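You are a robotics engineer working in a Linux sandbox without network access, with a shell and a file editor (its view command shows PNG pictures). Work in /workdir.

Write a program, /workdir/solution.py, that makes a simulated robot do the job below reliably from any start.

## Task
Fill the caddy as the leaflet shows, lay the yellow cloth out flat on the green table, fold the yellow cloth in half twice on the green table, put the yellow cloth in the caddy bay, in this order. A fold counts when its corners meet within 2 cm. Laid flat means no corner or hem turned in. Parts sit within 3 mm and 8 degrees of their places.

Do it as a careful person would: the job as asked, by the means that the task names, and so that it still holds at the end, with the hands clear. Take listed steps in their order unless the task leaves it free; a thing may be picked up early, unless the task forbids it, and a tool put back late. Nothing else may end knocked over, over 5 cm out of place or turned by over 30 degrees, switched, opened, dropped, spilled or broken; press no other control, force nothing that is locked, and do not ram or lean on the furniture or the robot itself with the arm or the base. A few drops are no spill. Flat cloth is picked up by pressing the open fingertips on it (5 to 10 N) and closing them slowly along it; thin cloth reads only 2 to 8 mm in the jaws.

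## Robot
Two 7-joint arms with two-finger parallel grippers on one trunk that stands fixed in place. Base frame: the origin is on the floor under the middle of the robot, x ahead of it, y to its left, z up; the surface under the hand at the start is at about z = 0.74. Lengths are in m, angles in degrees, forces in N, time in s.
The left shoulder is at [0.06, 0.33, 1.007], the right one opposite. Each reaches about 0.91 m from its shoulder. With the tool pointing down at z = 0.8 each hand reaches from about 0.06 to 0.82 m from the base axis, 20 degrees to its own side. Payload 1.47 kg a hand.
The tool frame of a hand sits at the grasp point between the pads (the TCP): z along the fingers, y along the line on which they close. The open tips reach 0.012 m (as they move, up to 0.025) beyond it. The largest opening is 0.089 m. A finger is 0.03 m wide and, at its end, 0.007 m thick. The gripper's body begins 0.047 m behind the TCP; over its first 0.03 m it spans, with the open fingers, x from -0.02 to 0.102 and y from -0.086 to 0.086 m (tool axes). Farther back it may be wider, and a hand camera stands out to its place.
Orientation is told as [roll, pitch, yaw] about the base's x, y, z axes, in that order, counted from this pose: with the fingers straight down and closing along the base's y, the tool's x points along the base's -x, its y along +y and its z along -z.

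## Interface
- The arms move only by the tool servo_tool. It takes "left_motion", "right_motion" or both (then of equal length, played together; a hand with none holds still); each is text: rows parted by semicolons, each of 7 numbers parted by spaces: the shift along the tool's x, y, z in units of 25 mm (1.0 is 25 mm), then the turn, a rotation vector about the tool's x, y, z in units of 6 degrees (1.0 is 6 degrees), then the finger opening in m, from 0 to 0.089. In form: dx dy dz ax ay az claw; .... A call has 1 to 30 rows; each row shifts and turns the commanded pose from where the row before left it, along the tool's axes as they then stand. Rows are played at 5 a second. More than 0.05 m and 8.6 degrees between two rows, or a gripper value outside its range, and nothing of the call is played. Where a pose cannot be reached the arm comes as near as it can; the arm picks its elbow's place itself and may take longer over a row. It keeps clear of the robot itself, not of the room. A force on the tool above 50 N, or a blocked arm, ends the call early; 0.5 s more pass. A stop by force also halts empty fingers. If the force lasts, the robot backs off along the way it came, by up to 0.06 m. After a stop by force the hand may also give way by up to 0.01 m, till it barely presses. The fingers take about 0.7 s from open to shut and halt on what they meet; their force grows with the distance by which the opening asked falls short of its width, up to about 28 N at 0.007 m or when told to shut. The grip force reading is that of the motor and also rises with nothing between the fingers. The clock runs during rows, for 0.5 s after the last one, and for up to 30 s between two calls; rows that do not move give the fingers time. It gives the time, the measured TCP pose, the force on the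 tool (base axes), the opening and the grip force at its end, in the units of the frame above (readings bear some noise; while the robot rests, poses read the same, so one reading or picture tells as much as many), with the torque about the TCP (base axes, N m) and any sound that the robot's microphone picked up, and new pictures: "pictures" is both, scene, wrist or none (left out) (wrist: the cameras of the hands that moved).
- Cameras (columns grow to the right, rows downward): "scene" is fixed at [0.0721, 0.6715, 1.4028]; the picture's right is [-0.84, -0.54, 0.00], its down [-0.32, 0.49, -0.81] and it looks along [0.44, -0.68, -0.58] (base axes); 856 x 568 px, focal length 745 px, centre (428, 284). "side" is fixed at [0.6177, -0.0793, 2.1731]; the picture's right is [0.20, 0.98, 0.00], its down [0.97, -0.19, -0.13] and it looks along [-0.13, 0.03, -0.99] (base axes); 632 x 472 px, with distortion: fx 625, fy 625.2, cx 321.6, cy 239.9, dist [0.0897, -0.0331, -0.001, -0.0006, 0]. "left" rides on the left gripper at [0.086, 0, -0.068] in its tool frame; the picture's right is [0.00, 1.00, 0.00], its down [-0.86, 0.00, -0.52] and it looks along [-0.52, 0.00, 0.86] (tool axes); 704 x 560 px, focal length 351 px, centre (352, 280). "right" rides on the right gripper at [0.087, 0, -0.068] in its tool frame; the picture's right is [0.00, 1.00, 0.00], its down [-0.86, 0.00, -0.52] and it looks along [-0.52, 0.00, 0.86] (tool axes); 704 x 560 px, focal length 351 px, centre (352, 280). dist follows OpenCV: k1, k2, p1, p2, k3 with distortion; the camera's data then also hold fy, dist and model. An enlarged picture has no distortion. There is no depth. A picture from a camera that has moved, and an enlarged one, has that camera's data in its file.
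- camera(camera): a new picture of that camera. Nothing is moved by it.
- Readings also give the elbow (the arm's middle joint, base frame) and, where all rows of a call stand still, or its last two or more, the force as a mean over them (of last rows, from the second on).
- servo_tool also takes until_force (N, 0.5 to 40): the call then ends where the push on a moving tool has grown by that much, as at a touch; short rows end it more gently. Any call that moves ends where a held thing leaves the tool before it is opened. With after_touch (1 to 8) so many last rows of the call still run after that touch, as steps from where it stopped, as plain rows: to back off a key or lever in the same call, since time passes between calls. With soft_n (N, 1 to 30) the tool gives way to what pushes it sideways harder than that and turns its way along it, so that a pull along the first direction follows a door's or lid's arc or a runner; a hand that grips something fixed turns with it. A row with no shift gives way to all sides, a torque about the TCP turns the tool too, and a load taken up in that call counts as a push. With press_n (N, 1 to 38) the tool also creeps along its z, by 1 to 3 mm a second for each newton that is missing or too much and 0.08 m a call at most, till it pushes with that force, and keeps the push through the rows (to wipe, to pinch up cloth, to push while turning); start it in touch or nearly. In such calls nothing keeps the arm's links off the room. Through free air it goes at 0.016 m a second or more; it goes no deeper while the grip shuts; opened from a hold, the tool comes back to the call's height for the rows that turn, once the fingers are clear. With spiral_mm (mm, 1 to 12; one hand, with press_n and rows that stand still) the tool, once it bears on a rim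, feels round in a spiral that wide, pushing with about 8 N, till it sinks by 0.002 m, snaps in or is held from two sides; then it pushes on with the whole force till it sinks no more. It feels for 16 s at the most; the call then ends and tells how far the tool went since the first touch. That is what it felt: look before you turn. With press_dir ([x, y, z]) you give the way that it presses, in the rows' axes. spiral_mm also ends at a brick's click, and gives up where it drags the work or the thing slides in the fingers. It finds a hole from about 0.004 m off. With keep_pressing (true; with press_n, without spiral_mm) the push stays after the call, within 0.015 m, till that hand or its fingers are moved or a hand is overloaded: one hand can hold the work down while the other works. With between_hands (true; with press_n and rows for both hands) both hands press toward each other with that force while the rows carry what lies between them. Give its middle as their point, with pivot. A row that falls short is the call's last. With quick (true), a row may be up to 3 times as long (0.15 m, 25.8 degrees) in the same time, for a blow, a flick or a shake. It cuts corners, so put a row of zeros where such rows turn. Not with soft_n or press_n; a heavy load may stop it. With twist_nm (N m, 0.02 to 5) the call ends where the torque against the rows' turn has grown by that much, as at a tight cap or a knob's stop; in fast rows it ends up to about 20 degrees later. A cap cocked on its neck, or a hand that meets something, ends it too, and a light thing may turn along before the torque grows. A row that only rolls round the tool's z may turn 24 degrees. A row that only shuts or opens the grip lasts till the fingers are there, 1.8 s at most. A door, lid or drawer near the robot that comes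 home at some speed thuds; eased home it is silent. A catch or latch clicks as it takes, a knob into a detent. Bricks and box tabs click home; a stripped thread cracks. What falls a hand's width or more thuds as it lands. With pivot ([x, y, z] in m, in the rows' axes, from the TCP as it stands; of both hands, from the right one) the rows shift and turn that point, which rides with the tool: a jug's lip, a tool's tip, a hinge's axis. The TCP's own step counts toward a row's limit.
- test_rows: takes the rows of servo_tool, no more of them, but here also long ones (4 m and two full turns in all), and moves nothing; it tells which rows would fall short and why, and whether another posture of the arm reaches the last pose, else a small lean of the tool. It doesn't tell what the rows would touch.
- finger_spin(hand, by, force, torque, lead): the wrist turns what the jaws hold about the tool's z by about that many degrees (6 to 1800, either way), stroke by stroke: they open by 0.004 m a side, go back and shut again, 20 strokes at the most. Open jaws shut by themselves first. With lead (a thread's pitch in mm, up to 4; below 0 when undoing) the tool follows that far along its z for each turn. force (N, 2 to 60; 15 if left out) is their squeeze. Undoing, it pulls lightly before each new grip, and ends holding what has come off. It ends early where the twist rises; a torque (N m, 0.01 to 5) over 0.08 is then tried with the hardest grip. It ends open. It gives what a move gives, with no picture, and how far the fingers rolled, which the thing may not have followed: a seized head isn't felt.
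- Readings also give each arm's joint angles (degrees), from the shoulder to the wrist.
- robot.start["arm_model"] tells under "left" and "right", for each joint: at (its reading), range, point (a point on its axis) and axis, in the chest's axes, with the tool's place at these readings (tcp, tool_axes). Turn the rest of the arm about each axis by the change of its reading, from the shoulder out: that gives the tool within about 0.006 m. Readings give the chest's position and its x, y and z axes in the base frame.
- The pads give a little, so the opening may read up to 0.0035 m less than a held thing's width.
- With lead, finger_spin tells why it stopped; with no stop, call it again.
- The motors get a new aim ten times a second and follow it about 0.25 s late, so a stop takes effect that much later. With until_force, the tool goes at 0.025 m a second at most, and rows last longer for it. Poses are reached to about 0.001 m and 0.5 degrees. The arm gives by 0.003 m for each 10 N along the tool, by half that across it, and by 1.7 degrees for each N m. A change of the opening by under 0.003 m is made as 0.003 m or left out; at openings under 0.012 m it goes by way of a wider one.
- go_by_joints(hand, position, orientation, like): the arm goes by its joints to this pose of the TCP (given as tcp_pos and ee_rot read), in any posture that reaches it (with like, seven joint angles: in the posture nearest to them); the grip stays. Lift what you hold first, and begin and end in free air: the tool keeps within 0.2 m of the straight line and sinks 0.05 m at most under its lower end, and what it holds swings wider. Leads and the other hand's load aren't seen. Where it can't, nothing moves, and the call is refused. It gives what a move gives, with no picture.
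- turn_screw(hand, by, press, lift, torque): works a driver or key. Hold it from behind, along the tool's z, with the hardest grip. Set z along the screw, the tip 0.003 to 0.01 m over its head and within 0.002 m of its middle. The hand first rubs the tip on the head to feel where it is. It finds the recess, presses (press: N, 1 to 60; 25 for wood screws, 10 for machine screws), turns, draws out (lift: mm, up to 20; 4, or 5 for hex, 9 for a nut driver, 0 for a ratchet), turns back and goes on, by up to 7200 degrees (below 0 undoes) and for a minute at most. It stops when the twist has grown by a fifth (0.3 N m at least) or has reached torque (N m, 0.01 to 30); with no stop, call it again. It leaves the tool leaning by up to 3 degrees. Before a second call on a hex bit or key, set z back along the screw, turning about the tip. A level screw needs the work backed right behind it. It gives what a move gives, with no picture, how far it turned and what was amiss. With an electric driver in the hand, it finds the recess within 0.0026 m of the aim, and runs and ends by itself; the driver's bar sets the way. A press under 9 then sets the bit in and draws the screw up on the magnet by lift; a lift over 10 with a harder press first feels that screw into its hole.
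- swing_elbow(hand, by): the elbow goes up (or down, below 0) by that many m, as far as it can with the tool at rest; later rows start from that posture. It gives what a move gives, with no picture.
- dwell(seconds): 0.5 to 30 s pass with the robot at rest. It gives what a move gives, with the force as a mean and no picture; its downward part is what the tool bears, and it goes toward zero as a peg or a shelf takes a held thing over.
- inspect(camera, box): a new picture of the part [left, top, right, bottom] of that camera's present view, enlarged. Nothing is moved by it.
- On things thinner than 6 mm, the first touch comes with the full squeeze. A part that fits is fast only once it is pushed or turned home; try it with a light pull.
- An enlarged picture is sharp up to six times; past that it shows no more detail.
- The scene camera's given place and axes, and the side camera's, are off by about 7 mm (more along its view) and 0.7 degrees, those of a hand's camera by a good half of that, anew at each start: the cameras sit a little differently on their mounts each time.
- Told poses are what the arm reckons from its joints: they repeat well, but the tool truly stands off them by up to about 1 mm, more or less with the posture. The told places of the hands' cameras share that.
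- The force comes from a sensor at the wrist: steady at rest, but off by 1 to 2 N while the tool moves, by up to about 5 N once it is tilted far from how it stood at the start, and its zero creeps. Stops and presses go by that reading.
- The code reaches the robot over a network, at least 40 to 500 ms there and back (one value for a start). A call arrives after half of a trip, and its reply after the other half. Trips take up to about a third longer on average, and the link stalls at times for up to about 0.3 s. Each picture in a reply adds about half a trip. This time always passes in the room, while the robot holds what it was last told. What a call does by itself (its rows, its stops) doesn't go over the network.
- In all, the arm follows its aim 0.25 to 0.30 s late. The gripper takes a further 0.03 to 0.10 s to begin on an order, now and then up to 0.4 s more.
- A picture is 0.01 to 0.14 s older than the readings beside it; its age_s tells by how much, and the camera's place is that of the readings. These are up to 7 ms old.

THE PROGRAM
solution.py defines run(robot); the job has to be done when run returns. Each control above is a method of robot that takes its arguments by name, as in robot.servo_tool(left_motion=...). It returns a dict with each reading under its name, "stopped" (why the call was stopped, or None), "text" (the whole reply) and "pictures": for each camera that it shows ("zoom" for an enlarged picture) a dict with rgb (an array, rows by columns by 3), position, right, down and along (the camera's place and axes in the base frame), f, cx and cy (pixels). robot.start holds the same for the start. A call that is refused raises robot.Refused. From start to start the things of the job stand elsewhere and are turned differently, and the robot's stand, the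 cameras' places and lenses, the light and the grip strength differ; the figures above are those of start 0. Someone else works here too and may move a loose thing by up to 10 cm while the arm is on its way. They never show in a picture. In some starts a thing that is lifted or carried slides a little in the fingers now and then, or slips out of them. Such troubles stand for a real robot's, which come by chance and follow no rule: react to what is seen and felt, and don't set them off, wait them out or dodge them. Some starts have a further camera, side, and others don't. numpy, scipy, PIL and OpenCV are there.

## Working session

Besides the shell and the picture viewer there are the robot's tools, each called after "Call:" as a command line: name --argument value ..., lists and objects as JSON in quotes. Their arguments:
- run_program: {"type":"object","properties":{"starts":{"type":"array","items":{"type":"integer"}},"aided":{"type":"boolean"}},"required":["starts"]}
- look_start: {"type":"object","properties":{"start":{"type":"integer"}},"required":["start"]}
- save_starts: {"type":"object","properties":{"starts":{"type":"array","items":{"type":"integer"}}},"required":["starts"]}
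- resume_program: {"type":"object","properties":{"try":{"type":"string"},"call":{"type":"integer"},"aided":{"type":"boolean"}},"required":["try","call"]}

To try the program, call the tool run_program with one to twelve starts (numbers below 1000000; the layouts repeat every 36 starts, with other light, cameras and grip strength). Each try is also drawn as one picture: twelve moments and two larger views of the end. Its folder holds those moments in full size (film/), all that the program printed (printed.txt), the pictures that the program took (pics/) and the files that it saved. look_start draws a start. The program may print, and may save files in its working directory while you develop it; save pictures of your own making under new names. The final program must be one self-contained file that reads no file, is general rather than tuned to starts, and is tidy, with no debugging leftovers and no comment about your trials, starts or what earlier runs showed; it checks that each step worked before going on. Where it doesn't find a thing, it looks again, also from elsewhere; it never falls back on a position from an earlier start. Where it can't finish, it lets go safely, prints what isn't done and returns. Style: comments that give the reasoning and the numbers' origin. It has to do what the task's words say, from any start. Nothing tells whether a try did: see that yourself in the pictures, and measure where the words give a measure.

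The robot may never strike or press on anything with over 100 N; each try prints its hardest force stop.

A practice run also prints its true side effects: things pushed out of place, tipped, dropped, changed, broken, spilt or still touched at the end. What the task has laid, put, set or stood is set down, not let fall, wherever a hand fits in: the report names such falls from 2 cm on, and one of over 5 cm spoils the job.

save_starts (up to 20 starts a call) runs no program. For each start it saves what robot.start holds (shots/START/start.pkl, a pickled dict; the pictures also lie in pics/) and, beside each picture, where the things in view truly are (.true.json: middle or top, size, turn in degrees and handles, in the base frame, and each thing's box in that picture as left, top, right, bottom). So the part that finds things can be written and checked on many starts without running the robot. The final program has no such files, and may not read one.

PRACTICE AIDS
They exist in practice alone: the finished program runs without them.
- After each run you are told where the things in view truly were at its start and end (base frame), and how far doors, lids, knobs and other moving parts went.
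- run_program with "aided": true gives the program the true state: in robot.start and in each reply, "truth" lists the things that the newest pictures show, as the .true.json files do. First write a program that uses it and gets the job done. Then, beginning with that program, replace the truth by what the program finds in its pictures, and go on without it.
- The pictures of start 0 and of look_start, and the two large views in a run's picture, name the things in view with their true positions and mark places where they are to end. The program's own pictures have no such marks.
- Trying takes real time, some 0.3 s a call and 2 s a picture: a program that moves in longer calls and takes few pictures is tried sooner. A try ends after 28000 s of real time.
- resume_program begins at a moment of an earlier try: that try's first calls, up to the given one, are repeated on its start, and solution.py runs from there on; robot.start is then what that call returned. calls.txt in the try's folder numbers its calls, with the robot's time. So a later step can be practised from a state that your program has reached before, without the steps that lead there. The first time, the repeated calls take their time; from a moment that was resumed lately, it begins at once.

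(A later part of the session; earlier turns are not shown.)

```bash
cd /workdir; cat src/50_bench.py src/60_fill.py
```

```text
# ---------------------------------------------------------------- what stands where, and ways round it

CAMERA = np.array([0.086, 0.0, -0.068])     # a hand camera's place in the tool frame


def tip_reach(opening):
    """The fingers swing on links: the tips lie 0.012 m beyond the TCP when wide open."""
    return TIP - 0.013 * (max(opening - 0.012, 0) / 0.077) ** 2


def hand_points(opening):
    """Points on the hand's outside, in the tool frame, measured in enlarged pictures of it."""
    fingers = [(x, side * (opening / 2 + out), tip_reach(opening) - back) for side in (-1, 1) for x in (-0.015, 0, 0.015)
               for out, back in ((0, 0), (0.007, 0), (0.014, 0.008), (0.014, 0.025), (0.017, 0.044), (0.033, 0.054), (0.047, 0.068))]
    body = [(x, y, z) for x, z in ((-0.02, -0.045), (0.03, -0.045), (-0.033, -0.1), (0.036, -0.1))
            for y in np.linspace(-0.052, 0.052, 7)]
    fittings = [(x, y, z) for y in (-0.02, 0, 0.02) for x, z in
                ((-0.058, -0.08), (-0.04, -0.08), (0.055, -0.085), (0.072, -0.06), (0.09, -0.047), (0.11, -0.06), (0.11, -0.09))]
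    return np.vstack([fingers, body, fittings] + [lifted(rim((0.06,), 8)[0], z) for z in (-0.17, -0.26)])


class Bench:
    """What has been seen on the table, and the moves that keep clear of it."""

    def __init__(self, rig):
        self.rig = rig
        self.caddy = self.leaflet = self.front = self.right_end = None
        self.spots = {}         # parts that stand on the table
        self.trust = {}         # how well each was seen there
        self.mirages = []       # places at which a close look did not show the part after all
        self.stowed = set()     # parts that sit in the caddy

    def seat(self, name):
        return Spot(self.caddy.hole(name), self.caddy.angle, self.caddy.top - PARTS[name].depth)

    def gaps(self, points, without=None):
        """How far each point is from the things that stand on the table and from the wall
        (a little less than that near their edges)."""
        def solid(spot, half, top):
            d = np.abs(turned(points[:, :2] - spot.xy, -spot.angle))
            return np.maximum(np.hypot(*d.T) - half[0] if len(half) == 1 else (d - half).max(1), points[:, 2] - top)

        spots = {**self.spots, **{name: self.seat(name) for name in self.stowed}}
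        gaps = [solid(s, PARTS[n].half, s.z + PARTS[n].height) for n, s in spots.items() if n != without]
        # The caddy's top is known to a millimetre, so the fingertips may come nearer to it.
        gaps.append(np.maximum(solid(self.caddy, CADDY_HALF, self.caddy.top - 0.008), self.caddy.in_bay(points)))
        if self.leaflet:
            back, side = turned(points[:, :2] - self.leaflet.xy, -self.leaflet.angle).T
            up = points[:, 2] - TABLE
            gaps.append(np.max([up * SHEET_UP[0] - back * SHEET_UP[2], np.abs(side) - SHEET_HALF, -back,
                                up - SHEET_LENGTH * SHEET_UP[2], back - SHEET_DEPTH], 0) - 0.005)
        if self.right_end:
            gaps.append(points[:, 1] - (self.right_end - 0.085))    # the wall stands 0.09 m past the table's end
        return np.min(gaps, 0)

    def clearance(self, points, without=None):
        """The least gap of a hand's points, also from the arms' own feet (0.075 m in radius) and
        from the plate that these stand on, which is level with the table."""
        feet = min(np.hypot(*(points[:, :2] - shoulder[:2]).T).min() for shoulder in SHOULDER.values()) - 0.075
        plate = (np.abs(points) - (0.17, 0.49, TABLE)).max(1).min()
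        return min(self.gaps(points, without).min(), feet, plate)

    def arm_clearance(self, hand, joints):
        """The housings stand up to 0.11 m round the elbow, 0.09 m round the forearm and 0.06 m round the wrist."""
        elbow, wrist = self.rig.arms[hand].forward(joints)[2][3:5]
        return (self.gaps(np.array([elbow, (elbow + wrist) / 2, wrist])) - (0.11, 0.09, 0.06)).min()

    def posture(self, hand, pose):
        """Joint angles for this pose at which the arm's links are free, or None."""
        joints = self.rig.arms[hand].solve(pose)
        return joints if joints is not None and self.arm_clearance(hand, joints) > 0.005 else None

    def way(self, hand, goal, points, without=None):
        """Poses with their joint angles: up, across at the lowest level that clears everything
        (if need be by way of the free space near the shoulder), to above the goal."""
        arm, start = self.rig.arms[hand], self.rig.commanded(hand)
        # A way that starts nearer to something than the margin need only not get nearer still.
        best = (min(0.004, self.clearance(start.world(points[points[:, 2] < -0.04]), without) - 0.001), None)

        def raised(pose, level):
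            """The pose with its lowest point up at the level, or as near to it as the arm reaches."""
            for lift in np.arange(max(0, level - pose.world(points)[:, 2].min()), -0.01, -0.01):
                higher = pose.at(pose.p[2] + max(lift, 0))
                joints = self.posture(hand, higher)
                if joints is not None:
                    return higher, joints
            return pose, self.rig.joints(hand) if pose is start else None

        def room(a, b):
            along = a + np.linspace(0, 1, 3 + int(np.abs(b - a).max() / 4))[1:, None] * (b - a)
            swept = np.vstack([tcp + points @ tool.T for tcp, tool, _, _ in map(arm.forward, along)])
            return min(self.clearance(swept, without), swept[:, 2].min() - TABLE, self.arm_clearance(hand, (a + b) / 2) + 0.01)

        # A part whose place is not sure might stand anywhere.
        lowest = max([0.05] + [PARTS[n].height + 0.02 for n in set(PARTS) - self.stowed if self.trust.get(n, 0) < SURE])
        middle = start.mix(goal, 0.5)
        hub = SHOULDER[hand][:2] + 0.42 * towards(azimuth(hand, middle.p))
        for stops in ([], [Pose(hub, TABLE, middle.yaw)], [Pose(hub, TABLE, p.yaw, p.lean) for p in (start, goal)]):
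            for level in np.arange(TABLE + lowest, TABLE + 0.3, 0.02):
                corners = [raised(pose, level) for pose in (start, *stops, goal)]
                if all(joints is not None for _, joints in corners):
                    gap = min(room(a[1], b[1]) for a, b in zip(corners, corners[1:]))
                    if gap >= 0.015:
                        return corners
                    best = max(best, (gap, corners), key=lambda b: b[0])
        return best[1]

    def travel(self, hand, goal, opening=None, load=None, without=None):
        """Takes the hand, with the points of its load, to the goal."""
        rig = self.rig
        # The fingers narrow on the way up, and widen only on the way down.
        narrower = opening is not None and opening < rig.width(hand) - 0.003
        points = hand_points(opening if narrower else rig.width(hand))
        corners = self.way(hand, goal, points if load is None else np.vstack([points, load]), without)
        if corners is None:
            raise Trouble("there is no free way")
        if narrower or corners[0][0].p[2] > rig.commanded(hand).p[2] + 0.002:
            rig.check(rig.go({hand: corners[0][0]}, grip=opening if narrower else None))
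        for pose, joints in corners[1:]:
            rig.check(rig.swing(hand, pose, joints))
        if corners[-1][0].p[2] > goal.p[2] + 0.001 or (opening is not None and opening != rig.asked[hand]):
            rig.check(rig.go({hand: goal}, grip=opening, settle=1))
        if not rig.is_at(hand, goal, 0.006):
            raise Trouble("the hand fell short")

    def viewpoint(self, hand, target, distance, yaw, pixel):
        """The least leaning pose, near this yaw, that shows the target at about this pixel
        (the fingers hide the rows past 330), or None."""
        cos, sin = towards(31.2)        # the camera looks in by this angle; its focal length is 351 px
        aside, down = (pixel[0] - 352) / 351, (pixel[1] - 280) / 351
        spot = CAMERA + distance * unit([-sin - down * cos, aside, cos - down * sin])
        for turn in (0, 25, -25, 50, -50, 90, -90):
            for angle in range(0, 51, 5):
                pose = Pose((0, 0), 0, yaw + turn, angle * towards(azimuth(hand, target)))
                pose = pose.shifted(target - pose.world(spot))
                if (stretch_of(hand, pose) < ARM - 0.02 and self.clearance(pose.world(hand_points(WIDE))) > 0.02
                        and self.posture(hand, pose) is not None):
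                    return pose
        return None

    def look_at(self, hand, target, distance, yaw, pixel=(352, 170), opening=WIDE):
        pose = self.viewpoint(hand, np.asarray(target, float), distance, yaw, pixel)
        if pose is None:
            raise Trouble("there is no place to look from")
        self.travel(hand, pose, opening)
        return self.rig.look(hand)


# ---------------------------------------------------------------- getting to know the table

def empty_holes(bench):
    return [name for name in HOLES if name not in bench.stowed]


def block_middle(bench):
    return lifted(bench.caddy.world(((NEAR_ROW + FAR_ROW) / 2 - 0.01, 0)), CADDY_TOP)


def search_caddy(bench):
    """Finds the caddy roughly: in what the cameras show now, else from above with the right hand."""
    rig = bench.rig
    for y in (None, -0.15, -0.4, 0.05):
        if y is not None:
            rig.go({"right": [rig.pose("right").at(1.08), Pose((0.36, y), 1.1, azimuth("right", (0.36, y)) - 60)]})
        views = [View(rig.robot.camera(camera="scene")["pictures"]["scene"]), rig.look("left"), rig.look("right")]
        # True matches score 0.6 to 0.97 and false ones up to 0.65.
        score, caddy = max((find_caddy(view) for view in views), key=lambda match: match[0])
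        if score > 0.72:
            bench.caddy = caddy
            return views
    raise Trouble("the caddy was not found")


def spot_caddy(bench, view):
    """The caddy as one picture shows it, near its known place or elsewhere, and the fit's support."""
    guesses = [bench.caddy, find_caddy(view)[1]] + ([find_caddy(view, False)[1]] if bench.stowed else [])
    fits = [fit_caddy([view], guess, empty_holes(bench), (0.009, 0.006, 0.003, 0.0015)) for guess in guesses]
    return max(fits, key=lambda fit: fit[2])[::2]


def calibrate(bench, hand):
    """The hand cameras sit some millimetres off, and the holes leave one millimetre of play.
    Views of the caddy from two places far apart and from other sides and heights tell the
    camera's error and the caddy's place apart."""
    rig = bench.rig
    side = np.sign(rig.pose(hand).yaw - mid_yaw(hand, rig.pose(hand).p)) or 1
    for _ in range(3):
        middle, views = mid_yaw(hand, block_middle(bench)), []
        for turn, distance, column in ((130, 0.32, 200), (130, 0.32, 500), (40, 0.2, 352), (-50, 0.26, 352)):
            try:
                views.append(bench.look_at(hand, block_middle(bench), distance, middle + side * turn, (column, 180)))
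            except Trouble:
                continue
        if len(views) >= 3:
            apparent = [spot_caddy(bench, view)[0] for view in views]
            caddy, mount, support = fit_caddy(views, apparent[-1], HOLES, (0.003, 0.004, 0.0015), mount=rig.mount[hand], apparent=apparent)
            log('CAL',hand,caddy.xy,caddy.angle,caddy.top,mount,support) #D
            # A good view brings about 135 agreeing points.
            if support > 100 * len(views):
                bench.caddy, rig.mount[hand] = caddy, mount
                return views
        side = -side
    raise Trouble("the caddy's edges were not seen well")


def note_parts(bench, view):
    """Takes the places of the parts that this picture shows better than they are known, or
    surely; gives how well it shows each."""
    def allowed(xy):
        leaflet = turned(xy - bench.leaflet.xy, -bench.leaflet.angle) if bench.leaflet else (-1, 0)
        return (np.any(np.abs(bench.caddy.local(xy)) > CADDY_HALF) and bench.front < xy[0] < bench.front + 0.68
                and bench.right_end < xy[1] < bench.caddy.xy[1] + 0.3 and (leaflet[0] < 0 or abs(leaflet[1]) > SHEET_HALF)
                and not any(n == name and np.linalg.norm(xy - place) < 0.02 for n, place in bench.mirages))

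    shares = {}
    for name in set(PARTS) - bench.stowed:
        known = bench.spots.get(name)
        found = sightings(view, name, allowed) + ([refit(view, name, known)] if known else [])
        shares[name], spot = max(found, key=lambda f: f[0], default=(0, None))
        if shares[name] > LIKELY:
            # What is printed on the leaflet or lies on the floor shifts from one view to the next.
            trust = shares[name] + 0.2 * bool(known and np.linalg.norm(spot.xy - known.xy) < 0.006)
            if trust > min(bench.trust.get(name, 0), SURE):
                if known and np.linalg.norm(spot.xy-known.xy)>0.008: log('   MOVED',name,spot.xy-known.xy,err(name,spot),trust) #D
                bench.spots[name], bench.trust[name] = spot, trust
    return shares


def survey_parts(bench, names):
    """Looks over the table right of the caddy, from one place after another, till these parts are seen."""
    middle = (bench.right_end + bench.caddy.xy[1] - CADDY_HALF[1]) / 2
    for ahead, aside, distance in ((0.3, 0, 0.38), (0.14, 0, 0.34), (0.42, -0.05, 0.3), (0.3, 0.12, 0.3), (0.15, -0.1, 0.3),
                                   (0.25, 0.3, 0.36), (0.15, 0.5, 0.36)):
        if all(bench.trust.get(name, 0) > (SURE if aside < 0.2 else LIKELY) for name in names):
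            break
        target = (bench.front + ahead, middle + aside, TABLE)
        yaw = np.clip(bench.rig.pose("right").yaw, *(mid_yaw("right", target) + np.array([-150, 150])))
        try:
            note_parts(bench, bench.look_at("right", target, distance, yaw))
        except Trouble:
            continue


def park(bench, hand, farther=0.0):
    """Takes a hand out of the other's way, to its own side of the caddy."""
    side = 1 if hand == "left" else -1
    xy = (0.42, side * (max(0.3, side * bench.caddy.xy[1] + (0.42 if hand == "left" else 0.36)) + farther))
    pose = Pose(xy, 1.06, mid_yaw(hand, xy) - side * 90)
    if not bench.rig.is_at(hand, pose, 0.01):
        bench.travel(hand, pose)


def get_bearings(bench):
    """Finds the caddy, the leaflet and the table's edges, and sets both hand cameras right."""
    rig = bench.rig
    views = search_caddy(bench)[1:]
    bench.leaflet = find_leaflet(views, bench.caddy)
    park(bench, "left")
    views = calibrate(bench, "right")
    bench.leaflet = find_leaflet(views, bench.caddy) or bench.leaflet
    for ahead in (-0.1, 0.0, -0.16):
        view = bench.look_at("right", lifted(bench.caddy.world((ahead, -0.3)), TABLE), 0.36, rig.pose("right").yaw)
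        edges = table_edges(view, bench.caddy)
        if edges:
            bench.front, bench.right_end = edges
            log('EDGES',np.array(edges)-bench.caddy.xy,bench.leaflet and (bench.leaflet.xy,bench.leaflet.angle)) #D
            note_parts(bench, view)
            break
    else:
        raise Trouble("the table's edges were not seen")
    # The left camera needs the empty holes too. The caddy's place stays as the right hand saw it.
    park(bench, "right")
    caddy = bench.caddy
    calibrate(bench, "left")
    if np.linalg.norm(bench.caddy.xy - caddy.xy) < 0.003:
        bench.caddy = caddy
    park(bench, "left")


def track_caddy(bench, view):
    """Follows small shifts of the caddy, as when a part rubs on a rim; False if this picture
    does not show it near its place."""
    caddy, _, support = fit_caddy([view], bench.caddy, empty_holes(bench), (0.005, 0.002), doubt=0.002)
    log('   CADDY',1000*(caddy.xy-SPY.truth['wooden caddy']['centre'][:2]),'held',1000*(bench.caddy.xy-SPY.truth['wooden caddy']['centre'][:2]),'%.1f %.1f'%(caddy.angle,SPY.truth['wooden caddy']['yaw']+90),support) #D
    if support > 5:
        bench.caddy = caddy
    return support > 5


def find_caddy_again(bench, hand):
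    """Looks at the caddy from high above, for it may have been moved."""
    for turn in (0, 70, -70):
        target = lifted(bench.caddy.xy, CADDY_TOP)
        view = bench.look_at(hand, target, 0.36, np.clip(bench.rig.pose(hand).yaw + turn, *(mid_yaw(hand, target) + np.array([-150, 150]))))
        caddy, support = spot_caddy(bench, view)
        log('AGAIN',support,caddy.xy-SPY.truth['wooden caddy']['centre'][:2]) #D
        if support > 8:
            bench.caddy = caddy
            return
    raise Trouble("the caddy was not found again")


# ---------------------------------------------------------------- filling the caddy

class Grasp:
    """How a part is held: across which of its widths, the bite, the slant of the tool about the
    line of the jaws (it lengthens the reach and keeps the pads upright), and the yaws at which
    it is taken and put in."""

    def __init__(self, part, across, bite, slant):
        self.part, self.across, self.bite, self.slant = part, across, bite, slant
        self.width = part.widths[across]
        self.opening = self.width + 0.012
        self.take_yaw = self.put_yaw = None

    def pose(self, spot, yaw):
        pose = Pose((0, 0), 0, yaw, -self.slant * towards(yaw))
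        # The part's axis passes 12 mm behind the tips; the pad's lowest corner makes the bite.
        cos, sin = towards(abs(self.slant))
        height = spot.z + self.part.height - self.bite + 0.012 * cos + 0.015 * sin
        return pose.shifted(lifted(spot.xy, height) - pose.world((0, 0, tip_reach(self.width) - 0.012)))

    def holds(self, rig):
        return rig.asked["right"] == 0 and abs(rig.width("right") - self.width) < 0.005

    def load(self):
        """Points on the part's lower half, in the tool frame."""
        spot = Spot((0, 0), 90 * (1 - self.across))
        pose = self.pose(spot, 0)
        return (spot.world(np.vstack([lifted(rim(self.part.half, 12)[0], z) for z in (0, self.part.height / 2)])) - pose.p) @ pose.axes


def plan_grasp(bench, name, shunned):
    """The grasp with the most room, both on the table and in the caddy, or None."""
    part, best = PARTS[name], (-np.inf, None)

    def best_yaw(grasp, spot, near, avoid, enough, lift):
        scored, points = [], hand_points(grasp.opening)
        for yaw in yaw_choices("right", spot.xy, spot.angle + 90 * (1 - grasp.across), 180 if part.box else 10):
            pose = grasp.pose(spot, yaw)
            if stretch_of("right", pose.shifted((0, 0, lift))) < ARM - 0.01:
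                gap = min(bench.clearance(pose.world(points), name), enough)
                limit = max(0, abs(yaw - mid_yaw("right", spot.xy)) - 150)
                failed = sum(abs(yaw - y) < 25 for y in avoid)
                # In metres of room: 100 degrees of turning cost 1 mm, as do 5 near the joint's end.
                scored.append((gap - 1e-5 * abs(yaw - near) - 2e-4 * limit - 0.01 * (gap < 0.002) - 0.004 * failed, yaw, pose))
        for score, yaw, pose in sorted(scored, key=lambda s: -s[0]):
            low, high = (bench.posture("right", p) for p in (pose, pose.shifted((0, 0, lift))))
            # The wrist must not pass through its straight position on the way down.
            if low is not None and high is not None and low[5] * high[5] > 60:
                return score, yaw
        return -np.inf, None

    for slant, across, (rank, bite) in product((0, 10, -10, 20, -20, 30, -30, 40, -40), range(len(part.widths)), enumerate(part.bites)):
        cost = 1e-4 * abs(slant) + 0.001 * across + 0.002 * rank
        if 0.015 - cost > best[0]:
            grasp = Grasp(part, across, bite, slant)
            taking, grasp.take_yaw = best_yaw(grasp, bench.spots[name], bench.rig.pose("right").yaw, shunned, 0.01, 0.09)
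            if grasp.take_yaw is not None:
                putting, grasp.put_yaw = best_yaw(grasp, bench.seat(name), grasp.take_yaw, shunned, 0.005, 0.06)
                if taking + putting - cost > best[0]:
                    best = (taking + putting - cost, grasp)
    return best[1]


def locate_part(bench, name, shunned):
    """Finds a part and looks at it from straight above, where an error in height does not turn
    into one in place."""
    for _ in range(5):
        if name not in bench.spots:
            survey_parts(bench, [name])
        if name not in bench.spots:
            bench.mirages.clear()
            raise Trouble("it was not found")
        thought, grasp = bench.spots[name], plan_grasp(bench, name, shunned)
        yaw = grasp.take_yaw if grasp else mid_yaw("right", thought.xy)
        view = bench.look_at("right", lifted(thought.xy, TABLE + PARTS[name].height), 0.17, yaw, (352, 110), grasp.opening if grasp else WIDE)
        bench.trust[name] = 0
        share = note_parts(bench, view)[name]
        if share > LIKELY and np.linalg.norm(bench.spots[name].xy - thought.xy) > 0.015:
            continue
        if share > SURE:
            return
        bench.trust[name] = 0
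        bench.mirages.append((name, bench.spots.pop(name).xy))
    raise Trouble("it was not seen well")


def grip_part(bench, name, grasp):
    rig, spot = bench.rig, bench.spots[name]
    pose = grasp.pose(spot, grasp.take_yaw)
    bench.travel("right", pose.shifted((0, 0, grasp.bite + 0.02)), grasp.opening)
    # A last look from just above it, since things may be moved while the arm is on its way.
    share, seen = refit(rig.look("right"), name, spot)
    log('   hover',name,'%.2f'%share,err(name,seen)) #D
    if share < LIKELY or np.linalg.norm(seen.xy - spot.xy) > 0.004:
        raise Trouble("it is not where it was")
    if rig.go({"right": pose}, speed=0.025, until_force=4) or not rig.is_at("right", pose):
        raise Trouble("the fingers did not get down beside it")
    rig.fingers(["right"], [0.0])
    if not grasp.holds(rig):
        raise Trouble("the grip has the wrong width")
    # The first centimetres are taken gently, as they show whether the grip bears it. A part that
    # hangs too low after them would strike the caddy; feeling for the table tells that.
    rig.check(rig.go({"right": pose.shifted((0, 0, 0.03))}, speed=0.05))
    if rig.go({"right": pose.shifted((0, 0, 0.007))}, speed=0.025, until_force=3) or not grasp.holds(rig):
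        raise Trouble("it slid in the fingers")


def insert_part(bench, name, grasp):
    """Carries the held part to its hole and lowers it in; False if the caddy is no longer there."""
    def above_rim():
        return rig.pose("right").p[2] - seated.p[2] - depth

    rig, depth, angle = bench.rig, grasp.part.depth, bench.caddy.angle
    bench.travel("right", grasp.pose(bench.seat(name), grasp.put_yaw).shifted((0, 0, depth + 0.025)), load=grasp.load(), without=name)
    view = rig.look("right")
    log('   INHAND',name,inhand(name,grasp,bench),rig.width('right')) #D
    if not track_caddy(bench, view):
        return False
    if not grasp.holds(rig):
        raise Trouble("it slipped out of the fingers")
    seated = grasp.pose(bench.seat(name), grasp.put_yaw + bench.caddy.angle - angle)
    rig.go({"right": [seated.shifted((0, 0, depth + 0.015)), seated.shifted((0, 0, -0.002))]}, speed=0.025, until_force=4)
    log('   PUT',name,'short',rig.pose("right").p[2] - seated.p[2]) #D
    # On the rim a rounded foot sinks in by up to 3 mm; a part that has slid a little in the
    # fingers stops the hand up to 7 mm early.
    if abs(above_rim()) < 0.008:
        down = rig.pose("right").axes.T @ (0, 0, -1)
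        rig.play({"right": [[0] * 7] * 3}, press_n=6, spiral_mm=4, press_dir=[float(v) for v in down])
        rig.look('right'); log('   SPIRAL',name,rig.pose('right').p-seated.p,inhand(name,grasp,bench)) #D
    if above_rim() > -0.008:
        rig.go({"right": rig.pose("right").shifted((0, 0, 0.03))}, speed=0.05)
        raise Trouble("it did not go into its hole")
    return True


def let_go(bench, grasp):
    rig = bench.rig
    rig.fingers(["right"], [grasp.width + 0.008] * 2)
    rig.go({"right": rig.commanded("right").shifted((0, 0, grasp.bite + 0.03))}, speed=0.12)


def set_back(bench, name, grasp):
    """Stands a held part where it was taken from or, failing that, on what is below it."""
    rig = bench.rig
    try:
        bench.travel("right", grasp.pose(bench.spots[name], grasp.take_yaw).shifted((0, 0, 0.04)), load=grasp.load(), without=name)
    except Trouble:
        pass
    rig.go({"right": rig.pose("right").at(grasp.pose(bench.spots[name], 0).p[2] - 0.002)}, speed=0.025, until_force=3)


def stow_part(bench, name):
    """Brings one part into its hole, in up to five attempts; gives what went wrong last, or None."""
    rig, shunned, problem = bench.rig, [], "the caddy kept moving"
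    for _ in range(5):
        grasp = None
        try:
            locate_part(bench, name, shunned)
            grasp = plan_grasp(bench, name, shunned)
            if grasp is None:
                raise Trouble("it is out of reach")
            log('PLAN',name,grasp.across,grasp.bite,grasp.slant,grasp.take_yaw,grasp.put_yaw) #D
            grip_part(bench, name, grasp)
            if not insert_part(bench, name, grasp):
                set_back(bench, name, grasp)
                let_go(bench, grasp)
                grasp = None
                find_caddy_again(bench, "right")
                continue
            let_go(bench, grasp)
            bench.stowed.add(name)
            del bench.spots[name]
            # Of a part that sits in its hole, 0.45 of the outline or more agrees with the picture.
            share = refit(rig.look("right"), name, bench.seat(name))[0]
            log('DONE',name,'%.2f'%share,err(name,bench.seat(name)),SPY.truth[TN[name]]['foot_top_z'],SPY.truth[TN[name]]['tilt']) #D
            return None if share > 0.3 else "it does not show in its hole"
        except MISHAPS as trouble:
            problem = str(trouble)
            rig.tell("%s: %s" % (name, problem))
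            log('TROUBLE',name,str(trouble),SPY.truth.get(TN[name])) #D
            if grasp:
                shunned.append(grasp.take_yaw)
                if grasp.holds(rig):
                    set_back(bench, name, grasp)
                let_go(bench, grasp)
    return problem


def fill_caddy(bench):
    """Puts the parts in as the leaflet shows; gives what is amiss at the end."""
    survey_parts(bench, PARTS)
    log('SURVEY',{n:round(float(t),2) for n,t in bench.trust.items()}) #D
    problems = {name: stow_part(bench, name) for step in STEPS for name in step}
    # A part that was hidden or hemmed in may be free now that the others are gone.
    problems.update({name: stow_part(bench, name) for name in problems if name not in bench.stowed})
    return ["the %s is not in the caddy: %s" % item for item in problems.items() if item[1]]
```

```bash
cd /workdir; cat src/10_core.py src/70_cloth.py
```

```text
"""Fills a shoe-care caddy as its leaflet shows, lays the yellow cloth out flat, folds it in
half twice and puts it in the caddy's bay.

1. Both hand cameras are set right on the caddy's holes, and the table is looked over.
2. The right hand takes each part, in the leaflet's order, and lowers it into its hole by feel.
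3. The cloth is hung between the hands and drawn over the table's edge till it lies as a square.
4. It is lifted along its middle line for the first fold, and turned over by one end for the second.
5. It is taken by its open corner and drawn into the bay.

Each step is checked by sight or by touch and is made anew if it has failed.
Lengths are in m, angles in degrees and forces in N; places are in the base frame.
"""

from functools import cached_property
from itertools import product

import numpy as np
import cv2
from scipy.ndimage import gaussian_filter1d, map_coordinates
from scipy.optimize import least_squares, minimize
from scipy.spatial.transform import Rotation

# ---------------------------------------------------------------- the robot

TABLE = 0.74                # table height, from the task's text
TIP = 0.025                 # nearly shut fingertips reach this far beyond the TCP
WIDE = 0.089                # largest opening
SHOULDER = {"left": np.array([0.06, 0.33, 1.007]), "right": np.array([0.06, -0.33, 1.007])}
# From the arm model: upper arm and forearm together are 0.649 m long; the TCP lies
# 0.247 m beyond the wrist along the tool and 0.076 m beside it.
ARM, WRIST_BACK, WRIST_SIDE = 0.649, 0.247, 0.076
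DOWN = np.diag([-1.0, 1.0, -1.0])   # tool axes at roll, pitch and yaw 0


class Trouble(Exception):
    """A step did not go as planned; the caller looks again and decides anew."""


# The last three are how a fit fails on a picture that shows too little.
MISHAPS = (Trouble, ValueError, IndexError, cv2.error)


def unit(v):
    return np.asarray(v, float) / max(np.linalg.norm(v), 1e-9)


def heading(v):
    return np.degrees(np.arctan2(v[1], v[0]))


def towards(angle):
    return np.array([np.cos(np.radians(angle)), np.sin(np.radians(angle))])


def wrap(angle, period=360.0):
    return (angle + period / 2) % period - period / 2


def lean_matrix(lean):
    return cv2.Rodrigues(np.radians([lean[1], -lean[0], 0.0]))[0]


class Pose:
    """A TCP pose: place, yaw, and lean (the level direction in which the fingers point
    away from straight down; its length is the angle). The yaw is not wrapped, so that
    a move between two poses turns the way that the last joint has room for."""

    def __init__(self, xy, z, yaw, lean=(0.0, 0.0)):
        self.p = np.array([xy[0], xy[1], z], float)
        self.yaw = float(yaw)
        self.lean = np.array(lean, float)
        c, s = towards(yaw)
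        self.axes = lean_matrix(self.lean) @ np.array([[c, -s, 0], [s, c, 0], [0, 0, 1]]) @ DOWN

    def world(self, points):
        return self.p + np.asarray(points) @ self.axes.T

    def at(self, z):
        return Pose(self.p, z, self.yaw, self.lean)

    def shifted(self, d):
        return Pose(self.p + d, self.p[2] + d[2], self.yaw, self.lean)

    def mix(self, other, t):
        p = self.p + t * (other.p - self.p)
        return Pose(p, p[2], self.yaw + t * (other.yaw - self.yaw), self.lean + t * (other.lean - self.lean))

    def row_to(self, other, opening):
        """The servo's row, in its units of 25 mm and 6 degrees."""
        spin = Rotation.from_matrix(self.axes.T @ other.axes).as_rotvec(degrees=True)
        return [*(self.axes.T @ (other.p - self.p) / 0.025), *(spin / 6), opening]


def azimuth(hand, p):
    return heading(np.asarray(p[:2]) - SHOULDER[hand][:2])


def mid_yaw(hand, p):
    """The yaw at which the last joint is in the middle of its range."""
    return azimuth(hand, p) + (180.0 if hand == "left" else -180.0)


def yaw_choices(hand, p, yaw, period=180.0):
    """The yaws, whole periods apart, that the last joint (175 degrees each way) allows."""
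    all_turns = yaw + period * np.arange(-round(720 / period), round(720 / period) + 1)
    return [y for y in all_turns if abs(y - mid_yaw(hand, p)) <= 172]


def stretch_of(hand, pose):
    """Distance from shoulder to wrist at this pose."""
    z = pose.axes[:, 2]
    d = pose.p - WRIST_BACK * z - SHOULDER[hand]
    along = d @ z
    return np.hypot(along, np.linalg.norm(d - along * z) - WRIST_SIDE)


def reaching(hand, xy, z, yaw, spare=0.02):
    """The pose at this place with the least outward lean that brings it into reach."""
    out = towards(azimuth(hand, xy))
    for angle in range(0, 76, 3):
        pose = Pose(xy, z, yaw, angle * out)
        if stretch_of(hand, pose) <= ARM - spare:
            break
    return pose


class Arm:
    """The arm's kinematics, from the model that the robot gives at the start."""

    def __init__(self, hand, start):
        model, chest = start["arm_model"][hand], np.array(start["chest position"])
        self.hand, self.at, self.range = hand, np.array(model["at"]), np.array(model["range"])
        self.axis, self.point = [unit(a) for a in model["axis"]], np.array(model["point"]) + chest
        self.tcp, self.tool = np.array(model["tcp"]) + chest, np.array(model["tool_axes"]).T

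    def forward(self, joints):
        """The TCP, the tool's axes, and a point on each joint's axis and its direction."""
        turn, shift, points, axes = np.eye(3), np.zeros(3), [], []
        for axis, point, angle in zip(self.axis, self.point, np.radians(joints - self.at)):
            points.append(turn @ point + shift)
            axes.append(turn @ axis)
            turn = turn @ cv2.Rodrigues(axis * angle)[0]
            shift = points[-1] - turn @ point
        return turn @ self.tcp + shift, turn @ self.tool, np.array(points), np.array(axes)

    def solve(self, pose):
        """The joint angles for a pose with the elbow straight up (third joint at 0), which
        keeps it from the wall and the wrist from its ends; None if there are none."""
        if stretch_of(self.hand, pose) > ARM:
            return None
        sign = 1 if self.hand == "left" else -1
        joints = np.array([-sign * azimuth(self.hand, pose.p), 10, 0, 95, 0, 70, sign * (pose.yaw - mid_yaw(self.hand, pose.p))])
        free = np.arange(7) != 2
        for _ in range(25):
            tcp, tool, points, axes = self.forward(joints)
            miss = np.concatenate([pose.p - tcp, 0.3 * cv2.Rodrigues(pose.axes @ tool.T)[0].ravel()])
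            if np.linalg.norm(miss) < 0.0005:
                # The elbow is straight at 23 degrees; near that the tool can't be steered.
                inside = np.all(joints > self.range[:, 0] + 5) and np.all(joints < self.range[:, 1] - 5) and joints[3] > 40
                return joints if inside and abs(joints[4]) < 100 else None
            slopes = np.vstack([np.cross(axes, tcp - points).T, 0.3 * axes.T])[:, free]
            step = np.degrees(np.linalg.solve(slopes.T @ slopes + 1e-5 * np.eye(6), slopes.T @ miss))
            joints[free] += step * min(1, 25 / np.abs(step).max())
        return None


class Rig:
    """Moves in the base frame, on top of the robot's rows."""

    def __init__(self, robot):
        self.robot = robot
        self.now = dict(robot.start)
        self.arms = {h: Arm(h, robot.start) for h in SHOULDER}
        self.asked = {h: 0.0 if self.width(h) < 0.012 else self.width(h) for h in SHOULDER}
        self.aim = {h: None for h in SHOULDER}              # the commanded poses, where known
        self.mount = {h: np.zeros(6) for h in SHOULDER}     # corrections of the hand cameras

    def note(self, reply):
        self.now.update(reply)
        return reply

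    @staticmethod
    def check(stopped):
        if stopped:
            raise Trouble(stopped)

    def width(self, hand):
        return self.now[hand + "_grip_width"]

    def force(self, hand): return np.array(self.now[hand + "_contact_force"], float) #D
    def tell(self, news):
        print("%4.0f s: %s" % (self.now["clock"], news))

    def joints(self, hand):
        return np.array(self.now[hand + "_joint angles"], float)

    def pose(self, hand):
        p, joints = self.now[hand + "_tcp_pos"], self.joints(hand)
        axes = Rotation.from_euler("xyz", self.now[hand + "_ee_rot"], degrees=True).as_matrix() @ DOWN
        lean = unit(axes[:2, 2]) * np.degrees(np.arccos(np.clip(-axes[2, 2], -1, 1)))
        yaw = heading(lean_matrix(lean).T @ axes @ DOWN[:, 0])
        near = mid_yaw(hand, p) + (joints[6] if hand == "left" else -joints[6])
        return Pose(p, p[2], near + wrap(yaw - near), lean)

    def commanded(self, hand):
        """Rows count from the commanded pose. The arm rests up to 1 mm and 0.5 degrees off
        it, so the reading stands in for it only where it is not known."""
        aim = self.aim[hand]
        return aim if aim is not None and self.is_at(hand, aim, 0.002, 1.0) else self.pose(hand)

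    def is_at(self, hand, pose, within=0.003, degrees=2.5):
        now = self.pose(hand)
        return (np.linalg.norm(now.p - pose.p) < within
                and np.hypot(now.yaw - pose.yaw, np.linalg.norm(now.lean - pose.lean)) < degrees)

    def swing(self, hand, pose, joints):
        """Goes to a pose by the joints, each turning evenly to these angles. The robot refuses
        a swing that strays far from the straight line; such a one is made in three parts."""
        def attempt(position, axes, like):
            angles = Rotation.from_matrix(axes @ DOWN).as_euler("xyz", degrees=True)
            try:
                self.note(self.robot.go_by_joints(hand=hand, position=position.tolist(), orientation=angles.tolist(), like=like.tolist()))
            except self.robot.Refused:
                return "the move was refused"
            return self.now["stopped"]

        first, self.aim[hand] = self.joints(hand), pose
        stopped = attempt(pose.p, pose.axes, joints)
        if stopped == "the move was refused":
            for between in (first + (joints - first) / 3, joints - (joints - first) / 3):
                self.check(attempt(*self.arms[hand].forward(between)[:2], between))
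            stopped = attempt(pose.p, pose.axes, joints)
        return stopped

    def play(self, rows, **options):
        """Plays rows of any number; tells why they were stopped, or None."""
        if "press_n" in options:
            self.aim.update({hand: None for hand in rows})
        for i in range(0, len(next(iter(rows.values()))), 30):
            texts = {h + "_motion": ";".join(" ".join("%.5f" % v for v in row) for row in r[i:i + 30])
                     for h, r in rows.items()}
            try:
                stopped = self.note(self.robot.servo_tool(**texts, **options))["stopped"]
            except self.robot.Refused:
                stopped = "the move was refused"
            if stopped:
                self.aim.update({hand: None for hand in rows})
                return stopped
        return None

    def go(self, ways, grip=None, speed=0.22, settle=0, **options):
        """Moves one or both hands, in step, through their lists of poses."""
        ways = {h: [self.commanded(h)] + (w if isinstance(w, list) else [w]) for h, w in ways.items()}
        for hand in ways if grip is not None else ():
            self.asked[hand] = grip
        rows = {h: [] for h in ways}
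        turn = 16.0 if options.get("quick") else 8.0        # degrees a row; 8.6 are allowed
        for k in range(len(next(iter(ways.values()))) - 1):
            count = max(max(np.linalg.norm(w[k + 1].p - w[k].p) / (speed / 5),
                            np.hypot(w[k + 1].yaw - w[k].yaw, np.linalg.norm(w[k + 1].lean - w[k].lean)) / turn)
                        for w in ways.values())
            count = max(1, int(np.ceil(count)))
            for hand, w in ways.items():
                steps = [w[k].mix(w[k + 1], i / count) for i in range(count + 1)]
                rows[hand] += [a.row_to(b, self.asked[hand]) for a, b in zip(steps, steps[1:])]
        for hand in ways:
            self.aim[hand] = ways[hand][-1]
            rows[hand] += [[0] * 6 + [self.asked[hand]]] * settle
        return self.play(rows, **options)

    def glide(self, hand, stations):
        """Moves a hand and its fingers together, slowly, through these poses with their openings.
        The arm follows a row later than the fingers do, so its part comes a row earlier."""
        rows = []
        for (a, before), (b, after) in zip([(self.commanded(hand), self.asked[hand])] + stations, stations):
            count = int(np.ceil(max(np.linalg.norm(b.p - a.p) / 0.007, abs(after - before) / 0.008, 1)))
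            rows += [a.mix(b, i / count).row_to(a.mix(b, (i + 1) / count), before + (after - before) * i / count) for i in range(count)]
        self.aim[hand], self.asked[hand] = stations[-1]
        return self.play({hand: rows + [[0] * 6 + [self.asked[hand]]]})

    def fingers(self, hands, openings, **options):
        """Sets the openings one after the other, with the tools at rest."""
        for hand in hands:
            self.asked[hand] = openings[-1]
        return self.play({h: [[0] * 6 + [w] for w in openings] for h in hands}, **options)

    def look(self, hand):
        picture = self.note(self.robot.camera(camera=hand))["pictures"][hand]
        return View(picture, self.mount[hand], self.width(hand))


class View:
    """A picture with its pinhole camera, corrected by a shift and a turn in its own axes."""

    def __init__(self, picture, mount=np.zeros(6), opening=WIDE):
        self.rgb, self.opening = picture["rgb"], opening
        self.told_origin = np.array(picture["position"], float)
        told = np.column_stack([picture["right"], picture["down"], picture["along"]])
        self.told_axes = Rotation.from_matrix(told).as_matrix()
        self.lens = np.array([[picture["f"], 0, picture["cx"] - 0.5],
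                              [0, picture.get("fy", picture["f"]), picture["cy"] - 0.5], [0, 0, 1]])
        if picture.get("dist") is not None:
            self.rgb = cv2.undistort(self.rgb, self.lens, np.array(picture["dist"], float))
        self.correct(mount)

    @cached_property
    def image(self):
        return balanced(self.rgb)

    @cached_property
    def masks(self):
        return colour_masks(self.image)

    def correct(self, mount):
        self.origin = self.told_origin + self.told_axes @ mount[:3]
        self.axes = self.told_axes @ Rotation.from_rotvec(mount[3:]).as_matrix()

    def pixel(self, points):
        q = (np.asarray(points, float) - self.origin) @ self.axes @ self.lens.T
        return q[..., :2] / np.maximum(q[..., 2:], 1e-6)

    def pixel_size(self, point):
        return max((point - self.origin) @ self.axes[:, 2], 0.02) / self.lens[0, 0]

    def point(self, pixels, z):
        """Where the rays through these pixels meet the level z."""
        pixels = np.asarray(pixels, float)
        rays = np.concatenate([pixels, np.ones_like(pixels[..., :1])], -1) @ np.linalg.inv(self.lens).T @ self.axes.T
        return self.origin + rays * (z - self.origin[2]) / rays[..., 2:]

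    def from_above(self, image, corner, size, z, step=0.001):
        """The image laid out on the level z: rows run along x and columns along y from the corner."""
        level = np.column_stack([[0, step, 0], [step, 0, 0], np.array([*corner, z]) - self.origin])
        shape = (int(size[1] / step), int(size[0] / step))
        return cv2.warpPerspective(image, self.lens @ self.axes.T @ level, shape,
                                   flags=cv2.INTER_LINEAR | cv2.WARP_INVERSE_MAP)


# ---------------------------------------------------------------- seeing the cloth

SIDE = 0.295        # the flat cloth is a square of this side


def cross(a, b):
    return a[..., 0] * b[..., 1] - a[..., 1] * b[..., 0]


def left_of(direction):
    return np.array([-direction[1], direction[0]])


def line_through(points):
    """The middle of the points, their direction from first to last, and how far they stray."""
    middle = points.mean(0)
    direction = np.linalg.svd(points - middle, full_matrices=False)[2][0]
    direction = direction * np.sign(direction @ (points[-1] - points[0]))
    return middle, direction, np.abs(cross(direction, points - middle)).max()


def meeting(a, b):
    return a[0] + a[1] * cross(b[0] - a[0], b[1]) / (cross(a[1], b[1]) or 1e-9)


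class Vertex:
    """A bend of the outline. A true corner that lies flat is sharp and square and has straight
    legs; 'clean' tells from 0 to 1 how much this one looks so."""

    def __init__(self, outline, index):
        self.index, self.xy = index, outline.points[index]
        before, after = (line_through(outline.stretch(index + a, index + b)) for a, b in ((-45, -7), (7, 45)))
        self.angle = 180 - wrap(heading(after[1]) - heading(before[1]))
        self.inward = unit(left_of(before[1]) + left_of(after[1]))
        self.legs = [(-before[1], left_of(before[1])), (after[1], left_of(after[1]))]   # along each, and inward from it
        tip = meeting(before, after)
        blunt = np.linalg.norm(outline.points - tip, axis=1).min()
        self.clean = np.exp(-((self.angle - 90) / 16) ** 2 - (blunt / 0.007) ** 2 - (max(before[2], after[2]) / 0.003) ** 2)
        if self.clean > 0.4:
            self.xy = tip


class Outline:
    """The cloth as seen from above: points 1 mm apart that run round it anticlockwise."""

    def __init__(self, view, bench, z=TABLE + 0.002):
        corner = np.array([bench.front - 0.1, bench.caddy.xy[1] - 0.3])
        plan = view.from_above(cv2.GaussianBlur(view.masks["cloth"].astype(np.float32), (0, 0), 0.8), corner, (0.8, 1.1), z)
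        mask = cv2.morphologyEx((plan > 0.5).astype(np.uint8), cv2.MORPH_OPEN, np.ones((3, 3)))
        contour = max(cv2.findContours(mask, cv2.RETR_EXTERNAL, cv2.CHAIN_APPROX_NONE)[0], key=cv2.contourArea, default=None)
        self.area = 0 if contour is None else cv2.contourArea(contour) * 1e-6
        # Even in a tight crumple it covers 0.015 square metres.
        if self.area < 0.003:
            raise Trouble("the cloth was not seen")
        points = gaussian_filter1d(corner + 0.001 * contour[:, 0, ::-1], 1.0, axis=0, mode="wrap")
        points = points[::int(np.sign(cross(points, np.roll(points, -1, 0)).sum()))]
        way = np.concatenate([[0], np.cumsum(np.linalg.norm(np.diff(points, axis=0), axis=1))])
        self.points = np.column_stack([np.interp(np.arange(0, way[-1], 0.001), way, p) for p in points.T])
        self.middle = (self.points.min(0) + self.points.max(0)) / 2
        # The open fingers hide the picture's lower corners, and the gripper's body its foot.
        column, row = view.pixel(lifted(self.points, z)).T
        aside = np.abs(column - 352)
        self.whole = bool(np.all((aside < 348) & (row > 4) & (row < np.where(aside > 115, 335, 480))))
        ring = np.float32(self.points)[:, None]
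        bends = sorted(np.linalg.norm(self.points - p, axis=1).argmin() for p in cv2.approxPolyDP(ring, 0.005, True)[:, 0])
        self.vertices = [v for v in (Vertex(self, i) for i in bends) if v.angle < 155]
        self.view, self.z = view, z

    def stretch(self, first, last):
        """The points from one index on to another."""
        return self.points[(first + np.arange((last - first) % len(self.points) + 1)) % len(self.points)]

    def depth(self, xy):
        """How far inside the outline a place lies."""
        return cv2.pointPolygonTest(np.float32(self.points)[:, None], (float(xy[0]), float(xy[1])), True)

    def quad(self):
        """The corners at which its four sides would meet, and how far the outline strays from those sides."""
        box = cv2.boxPoints(cv2.minAreaRect(np.float32(self.points)))
        ends = sorted(np.linalg.norm(self.points - p, axis=1).argmin() for p in box)
        sides = [self.stretch(a, b) for a, b in zip(ends, np.roll(ends, -1))]
        if min(map(len, sides)) < 40:
            return box, np.inf
        lines = [line_through(side[15:-15]) for side in sides]
        corners = np.array([meeting(lines[i - 1], lines[i]) for i in range(4)])
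        blunt = [np.linalg.norm(self.points - corner, axis=1).min() for corner in corners]
        return corners, max(blunt + [line[2] for line in lines])

    def is_flat(self):
        """A corner or hem that is turned in takes at least 15 mm, as the cloth bends no tighter."""
        corners, stray = self.quad()
        sides = np.linalg.norm(corners - np.roll(corners, 1, 0), axis=1)
        return self.whole and stray < 0.011 and sides.min() > SIDE - 0.015 and self.area > 0.95 * SIDE ** 2

    def agrees_with(self, view, near):
        """Whether another picture shows the rim near this place where it was, within 8 mm."""
        inward = np.roll(self.points, -4, 0) - np.roll(self.points, 4, 0)
        inward = left_of(inward.T).T
        close = np.linalg.norm(self.points - near, axis=1) < 0.1
        seen = [view.pixel(lifted(self.points + side * inward, self.z))[close] for side in (1, -1)]
        free = np.maximum(seen[0][:, 1], seen[1][:, 1]) < 310
        inside, outside = (sample(view.masks["cloth"], pixels[free]) for pixels in seen)
        known = np.isfinite(inside + outside)
        return known.sum() < 15 or np.mean((inside - outside)[known]) > 0.4


def look_at_cloth(bench, near=None, distance=0.48, z=TABLE + 0.002, hand="left"):
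    """The cloth's outline, from high enough above it that all of it shows."""
    outline = None
    home = np.array([bench.front + 0.18, bench.caddy.xy[1] + 0.35])
    target = home if near is None else near
    for distance, elsewhere in ((distance, (0, 0)), (0.52, (0.2, 0)), (0.56, (0, 0.25)), (0.56, (0, -0.3)), (0.5, (0, 0))):
        try:
            outline = Outline(bench.look_at(hand, lifted(target, TABLE), distance, mid_yaw(hand, SHOULDER[hand] + (1, 0, 0)), (352, 185)), bench, z)
            if outline.whole:
                break
            target = outline.middle
        except Trouble:
            target = home + elsewhere
    if outline is None:
        raise Trouble("the cloth was not found")
    return outline
```

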